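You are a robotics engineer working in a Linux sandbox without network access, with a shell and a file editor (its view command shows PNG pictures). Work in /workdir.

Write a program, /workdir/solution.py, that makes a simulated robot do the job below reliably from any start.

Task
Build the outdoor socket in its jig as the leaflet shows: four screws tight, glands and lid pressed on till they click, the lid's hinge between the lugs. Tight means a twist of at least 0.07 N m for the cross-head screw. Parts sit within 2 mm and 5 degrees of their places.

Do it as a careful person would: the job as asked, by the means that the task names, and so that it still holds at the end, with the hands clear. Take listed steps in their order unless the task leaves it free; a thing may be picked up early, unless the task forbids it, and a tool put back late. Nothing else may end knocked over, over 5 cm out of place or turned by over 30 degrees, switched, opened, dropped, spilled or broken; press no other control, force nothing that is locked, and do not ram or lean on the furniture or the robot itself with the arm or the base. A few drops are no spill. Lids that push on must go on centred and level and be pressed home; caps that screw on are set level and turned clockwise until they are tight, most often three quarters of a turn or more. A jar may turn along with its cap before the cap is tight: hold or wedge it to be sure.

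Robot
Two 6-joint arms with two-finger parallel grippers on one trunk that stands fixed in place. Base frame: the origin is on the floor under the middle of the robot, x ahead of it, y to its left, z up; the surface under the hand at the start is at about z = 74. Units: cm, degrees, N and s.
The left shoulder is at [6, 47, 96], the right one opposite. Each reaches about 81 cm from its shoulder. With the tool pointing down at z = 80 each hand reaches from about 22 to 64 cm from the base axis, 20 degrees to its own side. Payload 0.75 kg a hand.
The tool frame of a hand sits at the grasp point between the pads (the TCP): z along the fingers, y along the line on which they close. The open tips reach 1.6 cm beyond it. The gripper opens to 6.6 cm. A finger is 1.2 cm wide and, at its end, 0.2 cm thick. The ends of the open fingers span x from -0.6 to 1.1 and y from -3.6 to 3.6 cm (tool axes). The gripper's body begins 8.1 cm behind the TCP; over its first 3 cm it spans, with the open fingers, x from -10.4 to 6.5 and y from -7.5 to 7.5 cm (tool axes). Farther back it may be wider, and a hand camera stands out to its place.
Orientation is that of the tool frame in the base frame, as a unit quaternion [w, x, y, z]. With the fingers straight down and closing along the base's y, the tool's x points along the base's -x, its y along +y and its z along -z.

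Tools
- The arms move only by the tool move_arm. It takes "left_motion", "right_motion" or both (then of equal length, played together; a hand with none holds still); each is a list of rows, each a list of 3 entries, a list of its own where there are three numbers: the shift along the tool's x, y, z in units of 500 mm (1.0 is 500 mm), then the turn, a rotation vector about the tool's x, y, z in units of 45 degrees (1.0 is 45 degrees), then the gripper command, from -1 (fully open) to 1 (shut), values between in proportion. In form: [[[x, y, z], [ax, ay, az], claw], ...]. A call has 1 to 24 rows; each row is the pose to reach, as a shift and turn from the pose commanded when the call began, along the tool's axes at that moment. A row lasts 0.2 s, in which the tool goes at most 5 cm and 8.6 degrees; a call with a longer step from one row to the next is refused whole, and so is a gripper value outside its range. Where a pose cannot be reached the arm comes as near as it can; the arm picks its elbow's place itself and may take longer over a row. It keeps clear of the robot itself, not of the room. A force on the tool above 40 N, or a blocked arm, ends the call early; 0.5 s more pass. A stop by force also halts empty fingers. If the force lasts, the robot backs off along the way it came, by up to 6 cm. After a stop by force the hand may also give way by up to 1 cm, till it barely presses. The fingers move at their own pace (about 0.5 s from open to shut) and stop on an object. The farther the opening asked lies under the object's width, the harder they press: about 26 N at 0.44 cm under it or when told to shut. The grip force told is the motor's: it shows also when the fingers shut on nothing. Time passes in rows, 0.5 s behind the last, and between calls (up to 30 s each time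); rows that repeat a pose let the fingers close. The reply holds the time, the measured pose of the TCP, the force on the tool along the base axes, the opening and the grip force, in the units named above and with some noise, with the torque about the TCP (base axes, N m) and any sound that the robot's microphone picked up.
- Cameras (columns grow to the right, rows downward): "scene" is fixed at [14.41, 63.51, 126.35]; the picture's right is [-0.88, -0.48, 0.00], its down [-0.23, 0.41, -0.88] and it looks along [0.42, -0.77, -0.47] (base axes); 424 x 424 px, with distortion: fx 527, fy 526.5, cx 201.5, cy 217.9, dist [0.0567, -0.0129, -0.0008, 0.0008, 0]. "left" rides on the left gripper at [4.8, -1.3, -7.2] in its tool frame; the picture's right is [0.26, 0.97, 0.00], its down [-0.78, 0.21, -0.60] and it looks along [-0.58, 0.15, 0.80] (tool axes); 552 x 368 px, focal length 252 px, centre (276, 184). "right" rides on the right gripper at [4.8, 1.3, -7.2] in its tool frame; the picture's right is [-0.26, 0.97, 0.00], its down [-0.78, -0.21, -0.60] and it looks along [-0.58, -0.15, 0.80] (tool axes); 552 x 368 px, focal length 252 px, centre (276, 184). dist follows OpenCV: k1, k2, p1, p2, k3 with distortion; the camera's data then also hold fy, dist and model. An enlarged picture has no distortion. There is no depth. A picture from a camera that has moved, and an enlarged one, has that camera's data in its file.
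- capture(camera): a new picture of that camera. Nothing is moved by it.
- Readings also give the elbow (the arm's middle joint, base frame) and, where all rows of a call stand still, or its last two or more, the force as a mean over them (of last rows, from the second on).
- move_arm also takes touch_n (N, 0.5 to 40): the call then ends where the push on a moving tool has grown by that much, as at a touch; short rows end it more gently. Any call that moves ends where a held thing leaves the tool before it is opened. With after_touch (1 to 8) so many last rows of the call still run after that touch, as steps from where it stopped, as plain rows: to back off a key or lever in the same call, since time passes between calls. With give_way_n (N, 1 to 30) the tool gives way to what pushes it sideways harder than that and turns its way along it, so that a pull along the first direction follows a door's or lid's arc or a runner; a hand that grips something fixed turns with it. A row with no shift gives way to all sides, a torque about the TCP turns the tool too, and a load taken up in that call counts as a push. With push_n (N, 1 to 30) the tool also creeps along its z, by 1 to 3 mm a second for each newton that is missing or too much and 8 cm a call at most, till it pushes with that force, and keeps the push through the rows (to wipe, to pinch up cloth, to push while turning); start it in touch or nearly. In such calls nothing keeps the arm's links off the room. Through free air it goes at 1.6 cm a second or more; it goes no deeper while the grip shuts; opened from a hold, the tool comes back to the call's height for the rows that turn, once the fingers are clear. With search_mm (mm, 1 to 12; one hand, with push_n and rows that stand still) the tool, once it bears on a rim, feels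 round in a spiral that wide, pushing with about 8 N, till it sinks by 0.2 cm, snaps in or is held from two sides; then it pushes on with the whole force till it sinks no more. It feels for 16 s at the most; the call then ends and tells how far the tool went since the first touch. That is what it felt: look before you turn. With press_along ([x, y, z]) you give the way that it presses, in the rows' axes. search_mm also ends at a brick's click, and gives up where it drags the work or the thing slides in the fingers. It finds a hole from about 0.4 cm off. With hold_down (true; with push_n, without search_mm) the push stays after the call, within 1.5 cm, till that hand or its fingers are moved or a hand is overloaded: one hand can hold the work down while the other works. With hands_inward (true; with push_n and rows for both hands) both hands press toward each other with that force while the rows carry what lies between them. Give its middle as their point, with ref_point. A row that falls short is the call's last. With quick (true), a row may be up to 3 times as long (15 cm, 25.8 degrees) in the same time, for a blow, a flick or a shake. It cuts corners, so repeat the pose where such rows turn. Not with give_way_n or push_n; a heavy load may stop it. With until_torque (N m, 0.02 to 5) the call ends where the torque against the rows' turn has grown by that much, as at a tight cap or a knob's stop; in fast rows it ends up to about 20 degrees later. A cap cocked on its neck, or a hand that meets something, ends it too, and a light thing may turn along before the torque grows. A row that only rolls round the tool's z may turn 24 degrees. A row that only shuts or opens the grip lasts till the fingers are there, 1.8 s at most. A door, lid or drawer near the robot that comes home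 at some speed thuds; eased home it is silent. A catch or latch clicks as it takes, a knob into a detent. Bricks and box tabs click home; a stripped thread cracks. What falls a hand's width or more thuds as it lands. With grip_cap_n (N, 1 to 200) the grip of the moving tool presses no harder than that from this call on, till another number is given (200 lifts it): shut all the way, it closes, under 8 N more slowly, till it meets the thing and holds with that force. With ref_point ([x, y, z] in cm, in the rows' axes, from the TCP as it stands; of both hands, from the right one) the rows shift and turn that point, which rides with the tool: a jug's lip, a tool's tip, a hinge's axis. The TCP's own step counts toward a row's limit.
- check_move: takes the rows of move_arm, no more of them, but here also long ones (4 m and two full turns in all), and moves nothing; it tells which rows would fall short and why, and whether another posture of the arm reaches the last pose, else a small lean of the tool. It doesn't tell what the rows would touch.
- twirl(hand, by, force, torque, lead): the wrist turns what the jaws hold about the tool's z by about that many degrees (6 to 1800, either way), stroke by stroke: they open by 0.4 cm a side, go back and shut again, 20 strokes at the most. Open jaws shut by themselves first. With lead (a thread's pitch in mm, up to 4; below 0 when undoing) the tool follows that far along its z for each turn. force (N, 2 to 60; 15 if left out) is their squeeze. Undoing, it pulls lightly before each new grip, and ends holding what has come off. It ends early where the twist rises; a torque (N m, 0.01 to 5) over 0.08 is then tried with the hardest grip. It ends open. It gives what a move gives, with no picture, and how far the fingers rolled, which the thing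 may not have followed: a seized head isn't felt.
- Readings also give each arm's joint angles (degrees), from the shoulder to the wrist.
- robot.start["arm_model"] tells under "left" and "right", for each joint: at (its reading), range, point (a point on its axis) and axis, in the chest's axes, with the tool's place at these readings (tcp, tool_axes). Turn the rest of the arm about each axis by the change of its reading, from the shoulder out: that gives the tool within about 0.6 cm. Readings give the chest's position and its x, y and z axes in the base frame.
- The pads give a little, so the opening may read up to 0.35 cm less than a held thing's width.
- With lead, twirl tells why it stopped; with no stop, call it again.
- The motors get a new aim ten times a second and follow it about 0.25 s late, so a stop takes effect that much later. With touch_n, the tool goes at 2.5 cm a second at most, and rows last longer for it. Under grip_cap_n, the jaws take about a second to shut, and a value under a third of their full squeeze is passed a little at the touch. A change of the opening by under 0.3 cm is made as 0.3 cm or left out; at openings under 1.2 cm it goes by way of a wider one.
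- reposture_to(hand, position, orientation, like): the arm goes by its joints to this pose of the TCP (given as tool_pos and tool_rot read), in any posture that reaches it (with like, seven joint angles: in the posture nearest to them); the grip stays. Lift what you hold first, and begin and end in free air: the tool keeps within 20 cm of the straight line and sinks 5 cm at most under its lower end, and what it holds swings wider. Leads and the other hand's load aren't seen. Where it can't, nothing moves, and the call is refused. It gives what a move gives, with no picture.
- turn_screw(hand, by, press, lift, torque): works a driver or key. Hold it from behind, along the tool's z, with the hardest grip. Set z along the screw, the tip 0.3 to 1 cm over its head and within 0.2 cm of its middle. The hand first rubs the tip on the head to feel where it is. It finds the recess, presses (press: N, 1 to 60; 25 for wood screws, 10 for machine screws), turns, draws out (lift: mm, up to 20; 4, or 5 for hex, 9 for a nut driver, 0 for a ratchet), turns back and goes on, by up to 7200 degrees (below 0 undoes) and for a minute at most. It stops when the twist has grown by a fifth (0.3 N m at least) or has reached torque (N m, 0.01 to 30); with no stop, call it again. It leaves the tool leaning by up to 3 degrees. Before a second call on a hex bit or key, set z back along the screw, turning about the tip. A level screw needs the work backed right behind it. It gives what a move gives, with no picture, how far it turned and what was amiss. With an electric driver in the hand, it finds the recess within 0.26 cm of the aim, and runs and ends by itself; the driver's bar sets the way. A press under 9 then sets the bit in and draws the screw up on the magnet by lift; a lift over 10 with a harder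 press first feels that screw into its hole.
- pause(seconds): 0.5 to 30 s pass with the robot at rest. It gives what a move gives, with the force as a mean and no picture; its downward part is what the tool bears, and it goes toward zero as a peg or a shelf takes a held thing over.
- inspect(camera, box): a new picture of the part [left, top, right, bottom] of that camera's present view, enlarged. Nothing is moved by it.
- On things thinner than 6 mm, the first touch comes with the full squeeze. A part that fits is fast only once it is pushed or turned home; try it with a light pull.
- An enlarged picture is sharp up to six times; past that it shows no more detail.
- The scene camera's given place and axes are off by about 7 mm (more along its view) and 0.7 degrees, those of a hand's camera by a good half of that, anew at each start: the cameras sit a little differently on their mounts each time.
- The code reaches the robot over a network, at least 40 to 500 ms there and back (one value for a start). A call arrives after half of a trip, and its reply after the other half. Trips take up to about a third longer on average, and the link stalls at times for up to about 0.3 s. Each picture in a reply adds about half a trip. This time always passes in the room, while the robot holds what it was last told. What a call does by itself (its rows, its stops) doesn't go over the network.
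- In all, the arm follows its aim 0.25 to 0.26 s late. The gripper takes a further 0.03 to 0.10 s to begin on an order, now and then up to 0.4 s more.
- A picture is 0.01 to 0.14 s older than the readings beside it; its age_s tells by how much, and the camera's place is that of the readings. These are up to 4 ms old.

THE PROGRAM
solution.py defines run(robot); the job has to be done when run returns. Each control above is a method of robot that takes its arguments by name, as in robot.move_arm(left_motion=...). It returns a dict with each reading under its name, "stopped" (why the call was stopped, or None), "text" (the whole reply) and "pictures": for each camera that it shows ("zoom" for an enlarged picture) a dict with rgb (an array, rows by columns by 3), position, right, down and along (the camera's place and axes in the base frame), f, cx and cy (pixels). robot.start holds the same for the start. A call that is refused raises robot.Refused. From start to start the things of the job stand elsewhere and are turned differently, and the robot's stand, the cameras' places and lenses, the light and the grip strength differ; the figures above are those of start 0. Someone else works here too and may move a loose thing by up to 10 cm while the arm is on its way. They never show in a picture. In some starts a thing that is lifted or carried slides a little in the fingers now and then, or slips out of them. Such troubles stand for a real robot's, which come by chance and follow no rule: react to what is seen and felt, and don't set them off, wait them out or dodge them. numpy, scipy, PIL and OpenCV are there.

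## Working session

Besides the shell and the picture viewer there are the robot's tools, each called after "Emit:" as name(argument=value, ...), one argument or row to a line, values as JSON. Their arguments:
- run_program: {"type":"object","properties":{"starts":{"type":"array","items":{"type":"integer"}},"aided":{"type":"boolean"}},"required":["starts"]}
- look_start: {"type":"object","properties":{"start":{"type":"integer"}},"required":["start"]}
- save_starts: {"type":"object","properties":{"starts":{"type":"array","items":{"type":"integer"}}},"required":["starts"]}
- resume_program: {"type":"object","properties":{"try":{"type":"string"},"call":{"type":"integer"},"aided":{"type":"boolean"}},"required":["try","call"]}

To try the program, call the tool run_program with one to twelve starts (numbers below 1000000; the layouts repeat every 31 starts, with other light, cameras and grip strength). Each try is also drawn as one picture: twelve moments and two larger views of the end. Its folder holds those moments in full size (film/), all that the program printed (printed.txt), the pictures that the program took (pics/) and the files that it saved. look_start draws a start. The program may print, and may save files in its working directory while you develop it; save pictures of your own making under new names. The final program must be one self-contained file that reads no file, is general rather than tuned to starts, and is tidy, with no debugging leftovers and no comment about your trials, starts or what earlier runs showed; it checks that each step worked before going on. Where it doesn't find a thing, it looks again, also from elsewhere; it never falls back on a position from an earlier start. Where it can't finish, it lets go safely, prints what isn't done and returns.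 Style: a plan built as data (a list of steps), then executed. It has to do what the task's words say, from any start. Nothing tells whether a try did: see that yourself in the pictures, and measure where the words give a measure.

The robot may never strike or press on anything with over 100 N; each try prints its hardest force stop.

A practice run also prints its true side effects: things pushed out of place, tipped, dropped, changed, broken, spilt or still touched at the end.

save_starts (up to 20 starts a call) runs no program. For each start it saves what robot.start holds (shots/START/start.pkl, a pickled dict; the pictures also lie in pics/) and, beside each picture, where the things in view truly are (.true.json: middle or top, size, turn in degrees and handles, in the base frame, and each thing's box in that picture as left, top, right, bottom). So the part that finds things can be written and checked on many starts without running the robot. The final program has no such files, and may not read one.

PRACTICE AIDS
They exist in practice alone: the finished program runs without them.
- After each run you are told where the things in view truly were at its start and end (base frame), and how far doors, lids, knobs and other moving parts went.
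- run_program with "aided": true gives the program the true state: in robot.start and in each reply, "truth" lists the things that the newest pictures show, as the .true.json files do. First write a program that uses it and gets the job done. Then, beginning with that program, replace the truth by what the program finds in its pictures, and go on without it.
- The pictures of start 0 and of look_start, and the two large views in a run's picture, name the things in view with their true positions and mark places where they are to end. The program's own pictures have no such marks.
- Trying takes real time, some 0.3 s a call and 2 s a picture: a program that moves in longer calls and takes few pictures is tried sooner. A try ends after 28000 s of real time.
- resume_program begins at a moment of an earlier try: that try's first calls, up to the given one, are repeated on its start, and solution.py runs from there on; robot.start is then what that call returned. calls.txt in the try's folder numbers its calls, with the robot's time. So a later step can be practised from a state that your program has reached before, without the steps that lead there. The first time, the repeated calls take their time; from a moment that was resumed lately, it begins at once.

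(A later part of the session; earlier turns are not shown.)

```bash
cd /workdir; wc -l src/*.py dev/*.py
```

```text
    97 src/10_geom.py
   144 src/20_shape.py
   212 src/30_vision.py
   117 src/40_parts.py
   253 src/50_arm.py
   241 src/60_cell.py
   215 src/70_eyes.py
   165 src/80_hands.py
   108 src/85_job.py
    80 dev/base0.py
    10 dev/e1.py
    26 dev/e2.py
    16 dev/e3.py
     5 dev/e4.py
     3 dev/ed.py
    98 dev/lib.py
    15 dev/m.py
     8 dev/mk.py
    21 dev/t_find.py
    27 dev/t_plan.py
    12 dev/t_why.py
    86 dev/tail.py
    26 dev/u.py
    17 dev/v.py
  2002 total
```

```bash
cd /workdir; cat src/10_geom.py src/20_shape.py src/50_arm.py
```

```text
"""Builds the outdoor socket in its jig.

Lengths are in cm and angles in degrees.  Poses are 4x4 matrices.  Every part has a
frame that is parallel to the jig's once the part is in place: x toward the lugs,
y along the glands, z up.
"""
import copy
import functools
import itertools
import math

import cv2
import numpy as np
from scipy.spatial import ConvexHull, cKDTree
from scipy.spatial.transform import Rotation

inv = np.linalg.inv
norm = np.linalg.norm
X, Y, Z = np.eye(3)
TABLE = 74.0
BACK = 70.5          # the hands keep before this line, behind which the leaflet stands
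CORNERS = [(-1, -1), (-1, 1), (1, 1), (1, -1)]


# ---------------------------------------------------------------- geometry

def rot(vector):
    """Rotation matrix of a rotation vector."""
    return cv2.Rodrigues(np.radians(np.asarray(vector, float)))[0]


def rotvec(R):
    return np.degrees(Rotation.from_matrix(R[:3, :3]).as_rotvec())


def pose(p=(0, 0, 0), R=None):
    T = np.eye(4)
    T[:3, 3] = p
    if R is not None:
        T[:3, :3] = R[:3, :3]
    return T


def turned(vector):
    return pose(R=rot(vector))


def flat(x, y, z, yaw=0.0):
    return pose((x, y, z), rot(Z * yaw))


def apply(T, points):
    return np.asarray(points, float) @ T[:3, :3].T + T[:3, 3]


def unit(v):
    return v / np.maximum(norm(v, axis=-1, keepdims=True), 1e-12)


def wrap(angle, period=360.0):
    return (angle + period / 2) % period - period / 2


def yaw_of(T):
    return np.degrees(np.arctan2(T[1, 0] - T[0, 1], T[0, 0] + T[1, 1]))


def angle_between(a, b):
    return np.degrees(np.arctan2(norm(np.cross(a, b)), a @ b))


def swing(a, b):
    """The smallest rotation that takes direction a to direction b."""
    return rot(unit(np.cross(a, b)) * angle_between(a, b))


def levelled(T, z=None):
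    return flat(T[0, 3], T[1, 3], T[2, 3] if z is None else z, yaw_of(T))


def twist(d):
    """Pose of a six-vector: shift, then rotation vector."""
    return pose(d[:3], rot(d[3:]))


def untwist(T):
    return np.r_[T[:3, 3], rotvec(T)]


def between(A, B, t):
    return A @ twist(untwist(inv(A) @ B) * t)


def pointing(yaw, lean):
    """Tool axes with the fingers down, leaning by `lean` toward the heading `yaw`."""
    return rot(Z * yaw) @ rot(-Y * lean) @ np.diag([-1.0, 1.0, -1.0])


# ---------------------------------------------------------------- shapes

# Where two materials meet, the one that comes first here tells the edge's look:
# weights of log red, green and blue that give a higher sum on its side.
LOOKS = {
    'blue': (-0.7, 0.0, 0.7), 'red': (0.7, -0.7, 0.0), 'yellow': (0.3, 0.3, -0.6),
    'hole': (0.0, -0.3, -0.7), 'black': (-0.6, -0.4, 0.0), 'white': (-0.5, 0.0, 1.2),
    'bright': (0.0, 0.3, 0.7), 'slate': (-0.9, -0.2, 0.2), 'steel': (-0.7, 0.0, 1.1),
    'brown': (-0.2, -0.8, 0.0), 'wood': (0.0, 0.0, 0.0), 'plain': (0.0, 0.0, 0.0),
}
MATERIAL = {name: i for i, name in enumerate(LOOKS)}
LOOK = np.array(list(LOOKS.values()), np.float32)


def ring(radius, n=32, at=(0, 0), phase=0.0):
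    a = np.radians(phase + np.arange(n) * 360 / n)
    return np.c_[np.cos(a), np.sin(a)] * radius + at


def rounded(hx, hy, r=0.0, at=(0, 0), n=5):
    """Outline of a rectangle with round corners, anticlockwise."""
    out = []
    for k, (sx, sy) in enumerate([(1, 1), (-1, 1), (-1, -1), (1, -1)]):
        a = np.radians(90 * k + np.linspace(0, 90, n if r else 1))
        out.append(np.c_[sx * (hx - r) + r * np.cos(a), sy * (hy - r) + r * np.sin(a)])
    return np.vstack(out) + at


def at_height(outline, z):
    return np.c_[outline, np.full(len(outline), z)]


def prism(outline, z0, z1):
    return np.vstack([at_height(outline, z0), at_height(outline, z1)])


def lathe(profile, n=32, at=(0, 0)):
    return np.vstack([at_height(ring(r, n, at), z) for r, z in profile])


def bevelled(hx, hy, z0, z1, r, at=(0, 0)):
    """A block with all of its edges rounded."""
    out = []
    for a in np.radians([0, 30, 60, 85]):
        cut, rise = r * (1 - np.cos(a)), r * (1 - np.sin(a))
        out.append(prism(rounded(hx - cut, hy - cut, r - cut, at, 4), z0 + rise, z1 - rise))
    return np.vstack(out)


class Solid:
    """A convex piece of a shape.  `show`: 0 only hides, 1 gives its outline, 2 creases too."""

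    def __init__(self, points, material, show=2):
        hull = ConvexHull(points)
        self.points = hull.points[hull.vertices]
        self.material, self.show = MATERIAL[material], show
        eq = hull.equations
        self.planes = eq[np.unique(eq.round(5), axis=0, return_index=True)[1]]
        face, k = np.nonzero(hull.neighbors > np.arange(len(eq))[:, None])
        other = hull.neighbors[face, k]
        bend = np.sum(eq[face, :3] * eq[other, :3], 1)
        keep = bend < 0.99999
        face, k, other = face[keep], k[keep], other[keep]
        self.a = hull.points[hull.simplices[face, (k + 1) % 3]]
        self.b = hull.points[hull.simplices[face, (k + 2) % 3]]
        self.faces = eq[face], eq[other]
        self.sharp = bend[keep] < 0.6

    def moved(self, T):
        return Solid(apply(T, self.points), list(LOOKS)[self.material], self.show)

    def edges(self, eye):
        """Ends of the edges that may show, a direction across each, and its being a crease."""
        one, two = (f[:, :3] @ eye + f[:, 3] > 0 for f in self.faces)
        crease = one & two & self.sharp & (self.show > 1)
        keep = ((one != two) | crease) & (self.show > 0)
        out = np.where(crease[:, None], self.faces[0][:, :3] - self.faces[1][:, :3],
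                       self.faces[0][:, :3] + self.faces[1][:, :3])
        return self.a[keep], self.b[keep], out[keep], crease[keep]


class Mark:
    """A closed outline on a face.  With a depth it is a hole that one sees through."""

    def __init__(self, outline, z, material, frame=None, depth=0.0, inside=True):
        frame = np.eye(4) if frame is None else frame
        self.a = apply(frame, at_height(outline, z))
        self.b = np.roll(self.a, -1, 0)
        self.up = frame[:3, 2]
        self.out = unit(np.cross(self.b - self.a, self.up))
        self.material, self.depth, self.inside = MATERIAL[material], depth, inside

    def moved(self, T):
        mark, R = copy.copy(self), T[:3, :3].T
        mark.a, mark.b, mark.up, mark.out = apply(T, self.a), apply(T, self.b), self.up @ R, self.out @ R
        return mark

    def edges(self, eye):
        """Ends of the edges, the direction away from the material, and how far each is sunk."""
        sight = unit(eye - self.a)
        rise = sight @ self.up
        far_wall = (np.sum(sight * self.out, 1) < 0) * self.depth
        keep = rise > 0.3
        if self.depth:
            centre = self.a.mean(0)
            shift = (sight / np.maximum(rise, 0.1)[:, None] - self.up) * self.depth
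            moved = self.a + np.where(far_wall[:, None] > 0, shift, -shift)
            keep &= norm(moved - centre, axis=1) < norm(self.a - centre, axis=1)
        out = self.out if self.inside else -self.out
        return self.a[keep], self.b[keep], out[keep], far_wall[keep]


class Shape:
    """Convex solids and marks in one frame."""

    def __init__(self, solids, marks=()):
        self.solids, self.marks = list(solids), list(marks)
        self.points = np.vstack([s.points for s in self.solids])
        self.low, self.high = self.points.min(0), self.points.max(0)
        self.centre = (self.low + self.high) / 2
        self.planes = np.vstack([s.planes for s in self.solids]).astype(np.float32)
        self.first = np.cumsum([0] + [len(s.planes) for s in self.solids])[:-1]
        self.materials = np.array([s.material for s in self.solids])
        for s in self.solids:
            for one, two in (s.faces, s.faces[::-1]):
                s.sharp &= self.distance((s.a + s.b) / 2 + 0.03 * one[:, :3] - 0.02 * two[:, :3]) > 0

    def cast(self, eye, rays):
        """For each ray eye + t * ray: the first t at which it hits, and the material there."""
        height = self.planes[:, :3] @ eye.astype(np.float32) + self.planes[:, 3]
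        rate = self.planes[:, :3] @ rays.T.astype(np.float32)
        rate[rate == 0] = 1e-9
        t = -height[:, None] / rate
        enter = np.maximum.reduceat(np.where(rate < 0, t, -np.inf), self.first)
        leave = np.minimum.reduceat(np.where(rate > 0, t, np.inf), self.first)
        enter[(enter >= leave) | (enter < 0)] = np.inf
        return enter.min(0), self.materials[enter.argmin(0)]

    def distance(self, points):
        """How far outside the points are (a lower bound near corners; below 0 inside)."""
        height = self.planes[:, :3] @ points.T.astype(np.float32) + self.planes[:, 3:]
        return np.maximum.reduceat(height, self.first).min(0)


# ---------------------------------------------------------------- the arms

class Trouble(Exception):
    """A step did not go as it should."""


class Slipped(Trouble):
    """What the hand held has left it."""


OPEN = 6.6
TIP = np.array([0.375, 0, 1.6])          # between the fingers' ends, in the tool's frame
TOOL_AXES = np.array([[0.0, 0, 1], [0, 1, 0], [-1, 0, 0]])
# Joints: heading, upper arm's pitch, elbow's bend, forearm's roll, wrist's pitch, wrist's roll.
JOINT_LOW = np.array([-170, -175, 12, -175, -100, -175.0])
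JOINT_HIGH = np.array([170, -9.5, 140, 175, 121, 175.0])
FRICTION = np.array([0.35, 0.72, 0.5, 0.15, 0.2, 0.25])      # half of each joint's dead band
SAG = np.array([0, 0.65, -0.25, 0, 0.35, 0])                 # where each rests, from its aim
STIFFNESS = np.array([125.0, 440, 390, 100, 200, 60])        # N cm per degree


def about(axis, angle):
    c, s = math.cos(math.radians(angle)), math.sin(math.radians(angle))
    return np.array([[[1, 0, 0], [0, c, -s], [0, s, c]], [[c, 0, s], [0, 1, 0], [-s, 0, c]],
                     [[c, -s, 0], [s, c, 0], [0, 0, 1]]][axis])


class Arm:
    """One arm, steered by its joints so that their friction and softness can be made up for.

    The hand truly lies a little off the pose that the motors read: `shift` and `tilt` hold the
    difference, as last seen through its camera.
    """

    def __init__(self, robot, side):
        self.robot, self.side = robot, side
        self.sign = 1 if side == 'right' else -1
        model = robot.start['arm_model'][side]
        points = np.array(model['point'])
        self.shoulder = points[1] + robot.start['chest position']
        self.upper, self.fore = norm(points[3] - points[1]), norm(points[5] - points[3])
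        self.hand = norm(model['tcp'] - points[5])
        self.shift, self.tilt = np.zeros(3), np.eye(3)
        self.lens = self.camera = None
        self.held = self.grip = self.grasped = None
        self.heard = ''
        self.read(robot.start)
        self.aim, self.claw = self.q.copy(), -1.0
        self.sag, self.way = SAG.copy(), np.zeros(6)
        self.sighted = self.q + 100

    # ---- kinematics

    def read(self, reply):
        w, x, y, z = reply[self.side + '_tool_rot']
        self.reading = pose(reply[self.side + '_tool_pos'], Rotation.from_quat([x, y, z, w]).as_matrix())
        wrist = np.array(reply[self.side + '_joint angles'][4:]) * (self.sign, 1, self.sign)
        self.q = min(self.postures(self.reading), key=lambda q: np.abs(wrap(q[3:] - wrist)).sum())
        self.width = reply[self.side + '_grip_width']
        self.force = np.array(reply.get(self.side + '_mean force', reply[self.side + '_wrist_force']))

    def true(self, reading):
        return pose(reading[:3, 3] + self.shift, self.tilt @ reading[:3, :3])

    @property
    def T(self):
        return self.true(self.reading)

    def links(self, q):
        """The tool's pose as it would be read, and a point on each joint's axis with the axis."""
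        base = about(2, q[0])
        elbow = self.shoulder + base @ about(1, q[1])[:, 0] * self.upper
        fore = base @ about(1, q[1] + q[2])
        wrist = elbow + fore[:, 0] * self.fore
        rolled = fore @ about(0, q[3])
        hand = rolled @ about(1, q[4]) @ about(0, q[5])
        points = np.array([self.shoulder, self.shoulder, elbow, wrist, wrist, wrist])
        axes = np.array([Z, base[:, 1], base[:, 1], fore[:, 0], rolled[:, 1], hand[:, 0]])
        return pose(wrist + hand[:, 0] * self.hand, hand @ TOOL_AXES), points, axes

    def tool(self, q):
        return self.true(self.links(q)[0])

    def postures(self, reading):
        """The two sets of joint angles that give a reading, whether the joints allow them or not."""
        x, y, z = reading[:3, 3] - reading[:3, 2] * self.hand - self.shoulder
        c = (x * x + y * y + z * z - self.upper ** 2 - self.fore ** 2) / (2 * self.upper * self.fore)
        bend = math.acos(min(max(c, -1), 1))
        pitch = -math.atan2(z, math.hypot(x, y)) - math.atan2(
            self.fore * math.sin(bend), self.upper + self.fore * math.cos(bend))
        arm = [math.degrees(a) for a in (math.atan2(y, x), pitch, bend)]
        W = (about(2, arm[0]) @ about(1, arm[1] + arm[2])).T @ reading[:3, :3] @ TOOL_AXES.T
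        a, b, c = np.degrees([math.atan2(W[1, 0], -W[2, 0]), math.acos(min(max(W[0, 0], -1), 1)),
                              math.atan2(W[0, 1], W[0, 2])])
        return np.array([arm + [a, b, c], arm + [wrap(a + 180), -b, wrap(c + 180)]])

    def solve(self, T, near=None, spare=0.0):
        """Joint angles for a tool pose, the wrist as near to `near` as may be; None if there are none."""
        near = self.q if near is None else near
        both = self.postures(pose(T[:3, 3] - self.shift, self.tilt.T @ T[:3, :3]))
        spare = spare * np.array([1, 1, 2, 2, 1, 2])
        both = both[np.all((both > JOINT_LOW + spare) & (both < JOINT_HIGH - spare), 1)]
        return min(both, key=lambda q: np.abs(q - near)[3:] @ (1, 1, 0.3), default=None)

    def line(self, T, step=1.0, q=None):
        """Joint angles along the straight way to a pose."""
        path = [self.q if q is None else q]
        start = self.tool(path[0])
        d = untwist(inv(start) @ T)
        count = int(np.ceil(max(norm(d[:3]) / step, norm(d[3:]) / (3 * step), 1e-3)))
        for k in range(1, count + 1):
            path.append(self.solve(start @ twist(d * k / count), path[-1]))
            if path[-1] is None or np.abs(path[-1] - path[-2]).max() > 40:
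                raise Trouble('the %s arm cannot go straight to where it should' % self.side)
        return path[1:]

    def give(self, q, force, point):
        """How far the joints yield to a force that the tool exerts at a point of its frame."""
        T, points, axes = self.links(q)
        return np.sum(axes * np.cross(apply(T, point) - points, force), 1) / STIFFNESS

    @staticmethod
    def apart(a, b):
        return np.abs(a - b) @ (1, 1, 0.6, 0.3, 0.3, 0.2)

    def doubt(self):
        """By how many cm and degrees the hand's pose may be off, from how it has moved since it was corrected."""
        moved = self.apart(self.q, self.sighted)
        return min(0.05 + 0.015 * moved, 1.0), min(0.3 + 0.03 * moved, 3.0)

    def off(self, T, point=TIP):
        """From where a point of the tool would be at pose T to where it is."""
        return apply(self.T, point) - apply(T, point)

    # ---- moves

    def rows(self, aims):
        start = inv(self.links(self.aim)[0])
        steps = [untwist(start @ self.links(q)[0]) for q in aims]
        for last, d in zip(steps, steps[1:]):
            d[3:] = min(d[3:], d[3:] - 360 * unit(d[3:]), key=lambda turn: norm(turn - last[3:]))
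        return {self.side + '_motion': [[(d[:3] / 50).tolist(), (d[3:] / 45).tolist(), float(self.claw)]
                                        for d in steps]}

    def allowed(self, aims):
        """Whether the robot lets the arm through these joint angles."""
        return 'short' not in self.robot.check_move(**self.rows(aims))['text']

    def send(self, aims, rest=1, **options):
        """Has the motors run through these joint angles.  Tells why they stopped early, if so."""
        path = [self.aim]
        for q in aims:
            for pieces in itertools.count(1):
                piece = [path[-1] + (q - path[-1]) * k / pieces for k in range(pieces + 1)]
                tools = [self.links(p)[0] for p in piece]
                steps = np.array([untwist(inv(a) @ b) for a, b in zip(tools, tools[1:])])
                if norm(steps[:, :3], axis=1).max() < 4.5 and norm(steps[:, 3:], axis=1).max() < 8:
                    break
            path += piece[1:]
        path = path[1:] + path[-1:] * rest
        for part in np.array_split(path, (len(path) + 23) // 24):
            reply = self.robot.move_arm(**self.rows(part), **options)
            self.read(reply)
            self.aim = part[-1].copy()
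            self.heard += reply['text']
            if reply['stopped']:
                self.aim = self.q.copy()
            if self.held and self.width < self.grasped - 0.6:
                lost, self.held = self.held, None
                lost.T = None
                raise Slipped('the %s slipped out of the fingers' % lost.name)
            if reply['stopped']:
                return reply['stopped']
            if 'out of reach' in reply['text']:
                self.reset()
                raise Trouble('the %s arm fell short of a pose' % self.side)
        return None

    def reset(self):
        """Makes the pose that is commanded the one that is read."""
        x, y, z, w = Rotation.from_matrix(self.reading[:3, :3]).as_quat()
        self.aim = self.q.copy()
        self.read(self.robot.reposture_to(hand=self.side, position=self.reading[:3, 3].tolist(),
                                          orientation=[w, x, y, z]))

    def follow(self, path, learn=0.6, rest=1, **options):
        """Runs the joints along a path, each aimed ahead by its friction and its sag."""
        start, last, aims = self.q, self.q, []
        way = np.where(np.abs(path[-1] - start) > 0.05, np.sign(path[-1] - start), 0)
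        for k, q in enumerate(path):
            moving = np.abs(q - last) > 0.25
            way = np.where(moving, np.sign(q - last), way)
            last = np.where(moving, q, last)
            aims += [p + way * FRICTION - self.sag for p in ([start, q] if k == 0 else [q])]
        stopped = self.send(aims, rest, **options)
        if not stopped:
            moved = np.abs(np.array(path) - start).max(0) > 0.3
            self.sag += learn * np.clip(self.q - path[-1], -1.5, 1.5) * moved
        self.way = way
        return stopped

    def go(self, T, step=1.0, **options):
        return self.follow(self.line(T, step), **options)

    def settle(self, T, way=-Z, point=TIP, within=0.08, depth=0.2, tries=6):
        """Comes to rest at T with every joint last turned as it will turn when going on along `way`.

        Tells whether a point of the tool got to `within` of its place across that way, and to `depth` along it.
        """
        q = self.line(T)[-1]
        back = self.line(pose(-way * 0.7) @ T, q=q)[-1] - q
        back = np.where(back < 0, -1, 1) * np.maximum(np.abs(back), 0.4)
        for _ in range(tries):
            lead = self.line(self.tool(q + back))
            stopped = self.follow(lead + [q + back * k for k in (1, 0.65, 0.35, 0.15, 0)], learn=0.7, rest=2)
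            if stopped:
                raise Trouble('the %s arm was stopped: %s' % (self.side, stopped))
            if self.near(T, way, point, within, depth):
                return True
        return False

    def near(self, T, way, point, within, depth):
        off = self.off(T, point)
        return norm(np.cross(off, way)) < within and abs(off @ way) < depth

    def feel(self, T, way, beyond, point=TIP, force=3.0, step=0.2):
        """Goes on along `way` to T and `beyond`, in steps, till it meets that force.  Gives how far short of T it is."""
        short, free = -self.off(T, point) @ way, self.force
        for left in np.arange(short - step, -beyond - step, -step):
            q = self.line(pose(-way * left) @ T)[-1]
            self.way = np.where(np.abs(q - self.q) > 0.5, np.sign(q - self.q), self.way)
            stopped = self.send([q + self.way * FRICTION - self.sag], rest=2)
            short = -self.off(T, point) @ way
            print('   feel left %.2f short %.2f' % (left, short), self.off(T, point).round(2), (self.force - free).round(1))  # DEV
            if stopped or (free - self.force) @ way > force or short - left > 0.6 + force / 12:
                break
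        return short

    def push(self, forces, point=TIP, T=None, rest=3):
        """Exerts these forces in turn at a point of the tool, which stays at T or where it is."""
        q = self.q if T is None else self.line(T)[-1]
        loads = [self.give(q, force, point) for force in forces]
        return self.send([q - self.sag + d + np.clip(2 * d, -0.7 * FRICTION, 0.7 * FRICTION) for d in loads], rest)

    def jaws(self, opening, squeeze=200):
        """Sets the opening; 0 shuts the fingers with at most that force."""
        self.claw = float(np.clip(1 - 2 * opening / OPEN, -1, 1))
        for _ in range(4):
            before = self.width
            self.send([self.aim], rest=4, grip_cap_n=squeeze)
            if abs(self.width - opening) < 0.15 or abs(self.width - before) < 0.05:
                break
```

```bash
cd /workdir; cat src/30_vision.py src/40_parts.py
```

```text
# ---------------------------------------------------------------- vision

class Picture:
    """One picture, with the camera's pose as the robot reads it."""

    def __init__(self, data):
        self.rgb = data['rgb']
        self.f, self.centre = float(data['f']), np.array([data['cx'], data['cy']], float) - 0.5
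        axes = np.c_[data['right'], data['down'], data['along']]
        self.T = pose(data['position'], Rotation.from_matrix(axes).as_matrix())
        self.size = np.array(self.rgb.shape[1::-1])
        self.smooth = cv2.GaussianBlur(self.rgb.astype(np.float32), (0, 0), 0.8)

    def pixels(self, points):
        """Pixels of points that are given in the camera's frame."""
        return points[..., :2] / np.maximum(points[..., 2:], 0.1) * self.f + self.centre

    def rays(self, pixels):
        d = (np.asarray(pixels, float) - self.centre) / self.f
        return np.concatenate([d, np.ones_like(d[..., :1])], -1)

    def holds(self, pixels, margin=3):
        return np.all((pixels >= margin) & (pixels < self.size - 1 - margin), -1)

    def colours(self, pixels):
        pixels = pixels.astype(np.float32)
        return cv2.remap(self.smooth, pixels[..., 0], pixels[..., 1], cv2.INTER_LINEAR,
                         borderMode=cv2.BORDER_REPLICATE)


def cast(scene, rays):
    """Depth, material and number of the shape that each ray of the camera meets."""
    depth = np.full(len(rays), np.inf)
    material = np.full(len(rays), MATERIAL['wood'])
    owner = np.full(len(rays), -1)
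    for i, (shape, T) in enumerate(scene):
        back = inv(T)
        d, m = shape.cast(back[:3, 3], rays @ back[:3, :3].T)
        near = d < depth
        depth[near], material[near], owner[near] = d[near], m[near], i
    return depth, material, owner


def along_edges(pic, T, a, b, spacing):
    """Evenly spaced points on the segments a-b, and the segment that each lies on."""
    length = norm(pic.pixels(apply(T, a)) - pic.pixels(apply(T, b)), axis=1)
    length = np.minimum(length, 1500) * (np.minimum(apply(T, a)[:, 2], apply(T, b)[:, 2]) > 1)
    ends = np.cumsum(length)
    s = np.arange(spacing / 2, ends[-1] if len(ends) else 0, spacing)
    i = np.searchsorted(ends, s)
    return b[i] + (a[i] - b[i]) * ((ends[i] - s) / length[i])[:, None], i


class Outline:
    """The edges that a shape at pose T (camera frame) shows among other shapes."""

    def __init__(self, pic, shape, T, others=(), spacing=4.0):
        eye = inv(T)[:3, 3]
        rows = [np.zeros((0, 14))]
        for piece in shape.solids + shape.marks:
            a, b, out, extra = piece.edges(eye)
            if len(a):
                sunk = extra[:, None] * piece.up if isinstance(piece, Mark) else np.zeros_like(a)
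                kind = np.full(len(a), 2) if isinstance(piece, Mark) else extra
                rows.append(np.c_[a, b, out, sunk, kind, np.full(len(a), piece.material)])
        rows = np.vstack(rows)
        top, i = along_edges(pic, T, rows[:, 0:3], rows[:, 3:6], spacing)
        seen = pic.holds(pic.pixels(apply(T, top)))
        top, rows = top[seen], rows[i[seen]]
        self.P, self.D = top - rows[:, 9:12], unit(rows[:, 3:6] - rows[:, 0:3])
        kind, material = rows[:, 12].astype(int), rows[:, 13].astype(int)
        u, n = self.project(pic, T)
        outward = pic.pixels(apply(T, self.P + 0.01 * rows[:, 6:9])) - u
        self.D[np.sum(outward * n, 1) < 0] *= -1
        n = self.project(pic, T)[1]
        C = apply(T, top)
        u, z, count = pic.pixels(C), C[:, 2], len(C)
        scene = [(shape, T)] + list(others)
        depth, met, owner = cast(scene, pic.rays(np.vstack([u - 1.2 * n, u + 1.2 * n])))
        d_in, d_out, m_in, m_out = depth[:count], depth[count:], met[:count], met[count:]
        slack = 0.03 + 5 * z / pic.f
        grazed = (owner[:count] == 0) & (kind == 0) & (m_in == material)
        free = np.minimum(d_in + 3 * grazed, d_out) > z - slack
        own = (d_in < z + 6 * slack) & (owner[:count] == 0)
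        m_in = np.where(kind == 2, material, m_in)
        differs = (m_in != m_out) | (kind == 2)
        mine = (m_in <= m_out) | (kind == 2)
        self.look = np.where(mine[:, None], LOOK[m_in], -LOOK[m_out]) * differs[:, None]
        keep = free & ((kind == 2) | own & (differs | (kind == 1) | (d_out > z + 0.25 + slack)))
        dark = (MATERIAL['black'], MATERIAL['slate'])
        keep &= ~(np.isin(m_in, dark) & np.isin(m_out, dark) & (kind != 2))
        keep &= ~((kind == 1) & (m_in != material))
        if others:
            wide = cast(others, pic.rays(np.vstack([u - 5 * n, u + 5 * n])))[0].reshape(2, -1)
            keep &= wide.min(0) > z - 0.6
        self.P, self.D, self.look = self.P[keep], self.D[keep], self.look[keep]
        self.signed = self.look.any(1)

    def project(self, pic, T):
        """Pixels of the points, and the edges' outward normals there."""
        u = pic.pixels(apply(T, self.P))
        t = unit(pic.pixels(apply(T, self.P + 0.01 * self.D)) - u)
        return u, np.c_[t[:, 1], -t[:, 0]]

    def slopes(self, pic, T, pivot):
        """How far each point moves along its normal per cm and per degree about the pivot."""
        u, n = self.project(pic, T)
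        C = apply(T, self.P)
        g = np.c_[n, -np.sum(n * C[:, :2], 1) / C[:, 2]] * (pic.f / C[:, 2:])
        g = g @ T[:3, :3]
        return np.c_[g, np.radians(np.cross(self.P - pivot, g))]

    def search(self, pic, T, reach):
        """Edges of the picture across each point: their offsets and how well they suit."""
        u, n = self.project(pic, T)
        s = np.arange(-reach - 3, reach + 4)
        t = np.c_[-n[:, 1], n[:, 0]]
        line = u[:, None] + s[:, None] * n[:, None]
        c = sum(pic.colours(line + k * t[:, None]) for k in (-1.5, 0, 1.5)) / 3
        step = np.log(c[:, :-4] + 10) - np.log(c[:, 4:] + 10)
        slope = c[:, 1:-3] - c[:, 3:-1]
        plain = np.where(self.signed[:, None], 0.25, 0.6) * norm(step, axis=2) / 1.7
        suits = np.einsum('nsk,nk->ns', step, self.look)
        suits = np.where(self.signed[:, None], np.maximum(suits, plain * 0.6), plain)
        g = norm(slope, axis=2)
        left, mid, right = g[:, :-2], g[:, 1:-1], g[:, 2:]
        peak = (mid >= left) & (mid > right)
        offset = s[3:-3] + np.where(peak, 0.5 * (left - right) / np.minimum(left - 2 * mid + right, -1e-6), 0)
        suits = suits[:, 1:-1] ** 2
        return u, n, offset, peak * suits / (suits + 0.15 ** 2) * pic.holds(line[:, 3:-3], 1)


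class Fit:
    """A pose in the camera's frame, with the share of the outline that the picture bears out."""

    def __init__(self, T, score=0.0, count=0, info=None, evidence=-np.inf):
        self.T, self.score, self.count, self.shown, self.evidence = T, score, count, 1.0, evidence
        self.info = np.zeros((6, 6)) if info is None else info


def spread(across, up, tilt, yaw):
    """Prior weights for a pose that is known to so many cm and degrees in its own axes."""
    return np.diag(1 / np.array([across, across, up, tilt, tilt, yaw], float) ** 2)


def refine(pic, shape, T, others=(), prior=None, mean=None, widths=(5, 2.5, 1.2, 0.8), spacing=4.0):
    """Moves a pose till the shape's outline lies on the picture's edges."""
    prior = spread(1, 1, 5, 8) if prior is None else prior
    mean = T if mean is None else mean
    fit = Fit(T)
    blur = np.hypot(0.4, 0.008 * pic.f / max(apply(T, shape.centre)[2], 3))
    for width in widths:
        outline = Outline(pic, shape, T, others, spacing)
        if len(outline.P) < 8:
            return Fit(T)
        trust = 60 / (60 + len(outline.P) * spacing / 4) / (blur + 0.3 * width) ** 2
        for _ in range(2):
            _, _, offset, weight = outline.search(pic, T, int(2.5 * width + 2))
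            J = outline.slopes(pic, T, np.zeros(3))
            away, d = untwist(inv(mean) @ T), np.zeros(6)
            for _ in range(6):
                near = weight * np.exp(-0.5 * ((offset - (J @ d)[:, None]) / width) ** 2)
                total = near.sum(1)
                w = trust * total / (total + 0.25)
                aim = np.sum(near * offset, 1) / np.maximum(total, 1e-9)
                info = (J.T * w) @ J
                d = np.linalg.solve(info + prior, (J.T * w) @ aim - prior @ away)
            T = T @ twist(d)
        share, borne = np.where(outline.signed, 1.0, 0.3), np.minimum(near.max(1) * 1.3, 1)
        fit = Fit(T, float(borne @ share / share.sum()), len(J), info, np.sum(borne - 0.35))
    return fit


def sweep(pic, shape, guesses, reach, others=(), grain=2.0, keep=1):
    """Slides each guessed pose across the picture, shrunk by `grain`, by up to `reach` pixels.

    Gives the best ones, each as it looks there and as it was turned in the guess.
    """
    small = cv2.resize(pic.smooth, None, fx=1 / grain, fy=1 / grain, interpolation=cv2.INTER_AREA)
    small = cv2.GaussianBlur(np.log(small + 10), (0, 0), 0.8)
    gx, gy = (cv2.Sobel(small, cv2.CV_32F, *d) / 3 for d in ((1, 0), (0, 1)))
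    k = int(np.ceil(reach / grain))
    maps, found = {}, []

    def response(look, sector):
        if (look, sector) not in maps:
            a = sector * np.pi / 8
            g = -(gx * np.cos(a) + gy * np.sin(a)), gx * np.sin(a) - gy * np.cos(a)
            across, along = (v @ np.float32(look) if any(look) else norm(v, axis=2) * 0.35 for v in g)
            v = np.maximum(across - 0.8 * np.abs(along), 0) ** 2
            maps[look, sector] = np.pad(v / (v + 0.12 ** 2), k + 1)
        return maps[look, sector]

    for T in guesses:
        outline = Outline(pic, shape, T, others, 3.0 * grain)
        if len(outline.P) < 8:
            continue
        u, n = outline.project(pic, T)
        u = np.clip((u + 0.5) / grain, 0, np.array(small.shape[1::-1]) - 1).astype(int) + 1
        sectors = np.round(np.arctan2(n[:, 1], n[:, 0]) * 8 / np.pi).astype(int) % 16
        share = np.where(outline.signed, 1.0, 0.3)
        total = np.zeros((2 * k + 1, 2 * k + 1), np.float32)
        for (i, j), look, sector, w in zip(u, outline.look.tolist(), sectors, share):
            total += w * response(tuple(look), sector)[j:j + 2 * k + 1, i:i + 2 * k + 1]
        j, i = np.unravel_index(total.argmax(), total.shape)
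        centre = apply(T, shape.centre)
        ray = pic.rays(pic.pixels(centre) + np.array([i - k, j - k]) * grain)
        slid = pose(R=swing(centre, ray)) @ T
        found.append((total[j, i] / (share.sum() + 5), slid, pose(slid[:3, 3], T)))
    return [f[1:] for f in sorted(found, key=lambda f: -f[0])[:keep]]


# ---------------------------------------------------------------- the things

HOLE = 2.29          # the screw holes lie this far off both axes
BOX_HEIGHT = 5.0
GLAND_HEIGHT = 1.92  # of the gland holes' middle in the box
PLATE = 75.4         # height of the jig's plate
GLAND_PLACES = [(2.05, y, 0) for y in (-3.5, 3.72)]                  # on the stand
SCREW_PLACES = [(-2.19, y, 0.9) for y in (5.5, 1.9, -1.7, -5.3)]


def make_jig():
    inner, outer, leg, top = 3.075, 3.83, 1.905, 5.61
    solids = [Solid(bevelled(6.16, 6.16, TABLE - PLATE - 0.1, 0, 0.15), 'slate', 1)]
    section = [(inner, 0), (outer, 0), (outer, top), (inner + 0.24, top), (inner, top - 0.52)]
    for sx, sy in CORNERS:
        bolt = lathe([(0.465, 0), (0.38, 0.09), (0.14, 0.15)], 16, (sx * 5.14, sy * 5.14))
        wall = np.array([(a, b, z) for a, z in section for b in (leg, a)])
        solids += [Solid(bolt, 'bright', 1), Solid(wall * (sx, sy, 1), 'steel'),
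                   Solid(wall[:, [1, 0, 2]] * (sx, sy, 1), 'steel')]
    return Shape(solids)


def make_box():
    inner, outline = 2.705, rounded(3, 3, 0.55)
    solids, marks, mouth = [Solid(prism(outline, 0, 0.3), 'white', 1)], [], []
    wall = np.vstack([outline[outline[:, 0] >= np.abs(outline[:, 1]) - 1e-6], [(inner, inner), (inner, -inner)]])
    arc = ring(0.44, 16, (HOLE, HOLE))[12:7:-1]
    boss = np.vstack([[(inner, HOLE - 0.44)], arc, [(HOLE - 0.44, inner)]])
    for k in range(4):
        F = turned(Z * 90 * k)
        solids.append(Solid(apply(F, prism(wall, 0, BOX_HEIGHT)), 'white', 1))
        solids.append(Solid(apply(F, prism(np.vstack([boss, [(inner, inner)]]), 0, BOX_HEIGHT)), 'white', 0))
        marks.append(Mark(ring(0.2, 16, (HOLE, HOLE)), BOX_HEIGHT, 'hole', F))
        mouth.append(boss @ F[:2, :2].T)
    marks += [Mark(np.vstack(mouth), BOX_HEIGHT, 'hole'), Mark(rounded(1.78, 0.88), 0.56, 'plain')]
    for side in (-1, 1):
        F = pose(Z * GLAND_HEIGHT, rot(X * 90 * side))
        marks += [Mark(ring(0.97, 24), 3, 'plain', F), Mark(ring(0.97, 24), -inner, 'plain', F)]
    return Shape(solids, marks)


def make_strip():
    marks = [Mark(ring(0.25, 16, (1.11 * i, 0.41 * j)), 1.4, 'hole') for i in (-1, 0, 1) for j in (-1, 1)]
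    marks += [Mark(ring(0.22, 16, (1.11 * i, 0)), 0.8, 'hole', pose(Z * 0.56, rot(X * 90 * j)))
              for i in (-1, 0, 1) for j in (-1, 1)]
    return Shape([Solid(bevelled(1.7, 0.8, 0, 1.4, 0.12), 'white', 1)], marks)


def make_gasket():
    holes = [ring(2.6, 48)] + [ring(0.287, 16, (HOLE * sx, HOLE * sy)) for sx, sy in CORNERS]
    return Shape([Solid(prism(rounded(3, 3, 0.59), 0, 0.2), 'black', 1)],
                 [Mark(h, 0.2, 'black', depth=0.2, inside=False) for h in holes])


def make_insert():
    """Its origin lies on the underside of the flange."""
    solids = [Solid(prism(rounded(3, 3, 0.6), 0, 0.4), 'blue'), Solid(lathe([(2.31, 0.4), (2.31, 1.11)], 48), 'blue'),
              Solid(lathe([(2.0, -2.9), (2.0, 0)], 12), 'black', 0)]
    solids += [Solid(bevelled(0.4, 0.16, 0.3, 1.5, 0.1, (2.8, 1.2 * s)), 'blue', 1) for s in (-1, 1)]
    return Shape(solids, [Mark(ring(0.227, 16, (HOLE * sx, HOLE * sy)), 0.4, 'blue', inside=False) for sx, sy in CORNERS])


def make_lid():
    return Shape([Solid(lathe([(2.65, 0), (2.65, 0.8), (2.605, 0.905), (2.5, 0.95)], 48), 'blue', 1),
                  Solid(bevelled(0.42, 0.91, 0.37, 1.15, 0.12, (2.72, 0)), 'blue', 1),
                  Solid(bevelled(0.6, 0.87, 0.3, 0.74, 0.05, (-2.58, 0)), 'blue', 1)])


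def make_gland():
    """Its origin lies on its shoulder; the thread points down."""
    flange = np.vstack([ring(1.18, 6, phase=a) for a in (-9, 9)])
    return Shape([Solid(lathe([(1.115, 0.44), (1.115, 0.85), (0.93, 1.145), (0.58, 1.345), (0.41, 1.4)]), 'white', 1),
                  Solid(prism(flange, 0, 0.44), 'white', 1), Solid(lathe([(0.95, -0.9), (0.95, 0)], 24), 'white', 1)],
                 [Mark(ring(0.39, 20), 1.4, 'plain')])


def make_screw():
    """Its origin lies on top of its head."""
    return Shape([Solid(lathe([(0.45, -0.3), (0.45, -0.08), (0.38, 0)], 24), 'bright', 1),
                  Solid(lathe([(0.2, -2.0), (0.2, -0.3)], 12), 'bright', 0)])


def make_driver():
    """Its origin is the tip of its bit."""
    solids = [Solid(bevelled(2.08, 2.1, 11.37, 22, 0.75), 'blue', 1),
              Solid(lathe([(0.7, 8.6), (1.37, 9.68), (1.37, 11.4)], 24), 'black', 1),
              Solid(prism(rounded(1.53, 0.37, 0, (-1.53, 0)), 10.2, 11.0), 'red', 1),
              Solid(lathe([(0.05, 0), (0.3, 0.8), (0.3, 8.6)], 12), 'steel', 0)]
    return Shape(solids, [Mark(rounded(1.5, 3.09), 2.1, 'black', pose(Z * 15.9, rot(X * 90 * s))) for s in (-1, 1)])


def make_block():
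    """The tool block with the hand driver in it, about the hole for the electric one."""
    handle = lathe([(1.0, 2.9), (1.48, 8.7), (1.5, 11.3), (1.1, 12.6)], 24, (0, -8.15))
    return Shape([Solid(prism(rounded(3.5, 9.5, 0, (0, -4.2)), -7, 0), 'wood', 0), Solid(handle, 'yellow', 1)],
                 [Mark(ring(0.55, 24), 0, 'hole')])


@functools.lru_cache(maxsize=8)
def make_fingers(opening):
    """The fingers in the tool's frame.  Only their straight front part gives an outline."""
    solids = []
    for s in (-1, 1):
        def section(back):
            return [(x, s * (opening / 2 + y), 1.6 - back) for x in (-0.11 - 0.36 * back, 0.86 + 0.205 * back)
                    for y in (0.1 * back, 0.23 + 0.432 * back)]
        root = [(x, s * (opening / 2 + y), z) for x, z in ((-2.7, -4.3), (2.9, -3.7), (2.9, -4.8), (2.1, -6.8), (-2.1, -6.8))
                for y in (0.6, 2.7)]
        solids += [Solid(section(0) + section(3.6), 'black', 1), Solid(section(3.5) + root, 'black', 0)]
    return Shape(solids)


JIG, BOX, STRIP, GASKET, INSERT, LID = make_jig(), make_box(), make_strip(), make_gasket(), make_insert(), make_lid()
GLAND, SCREW, DRIVER, BLOCK = make_gland(), make_screw(), make_driver(), make_block()
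STAND = Shape([Solid(prism(rounded(4.5, 8.5), -1.3, 0), 'brown', 1)])
REST = Shape([Solid(prism(rounded(*half), -1.3, -0.4), 'wood', 0) for half in ((4, 2), (2, 4))])
```

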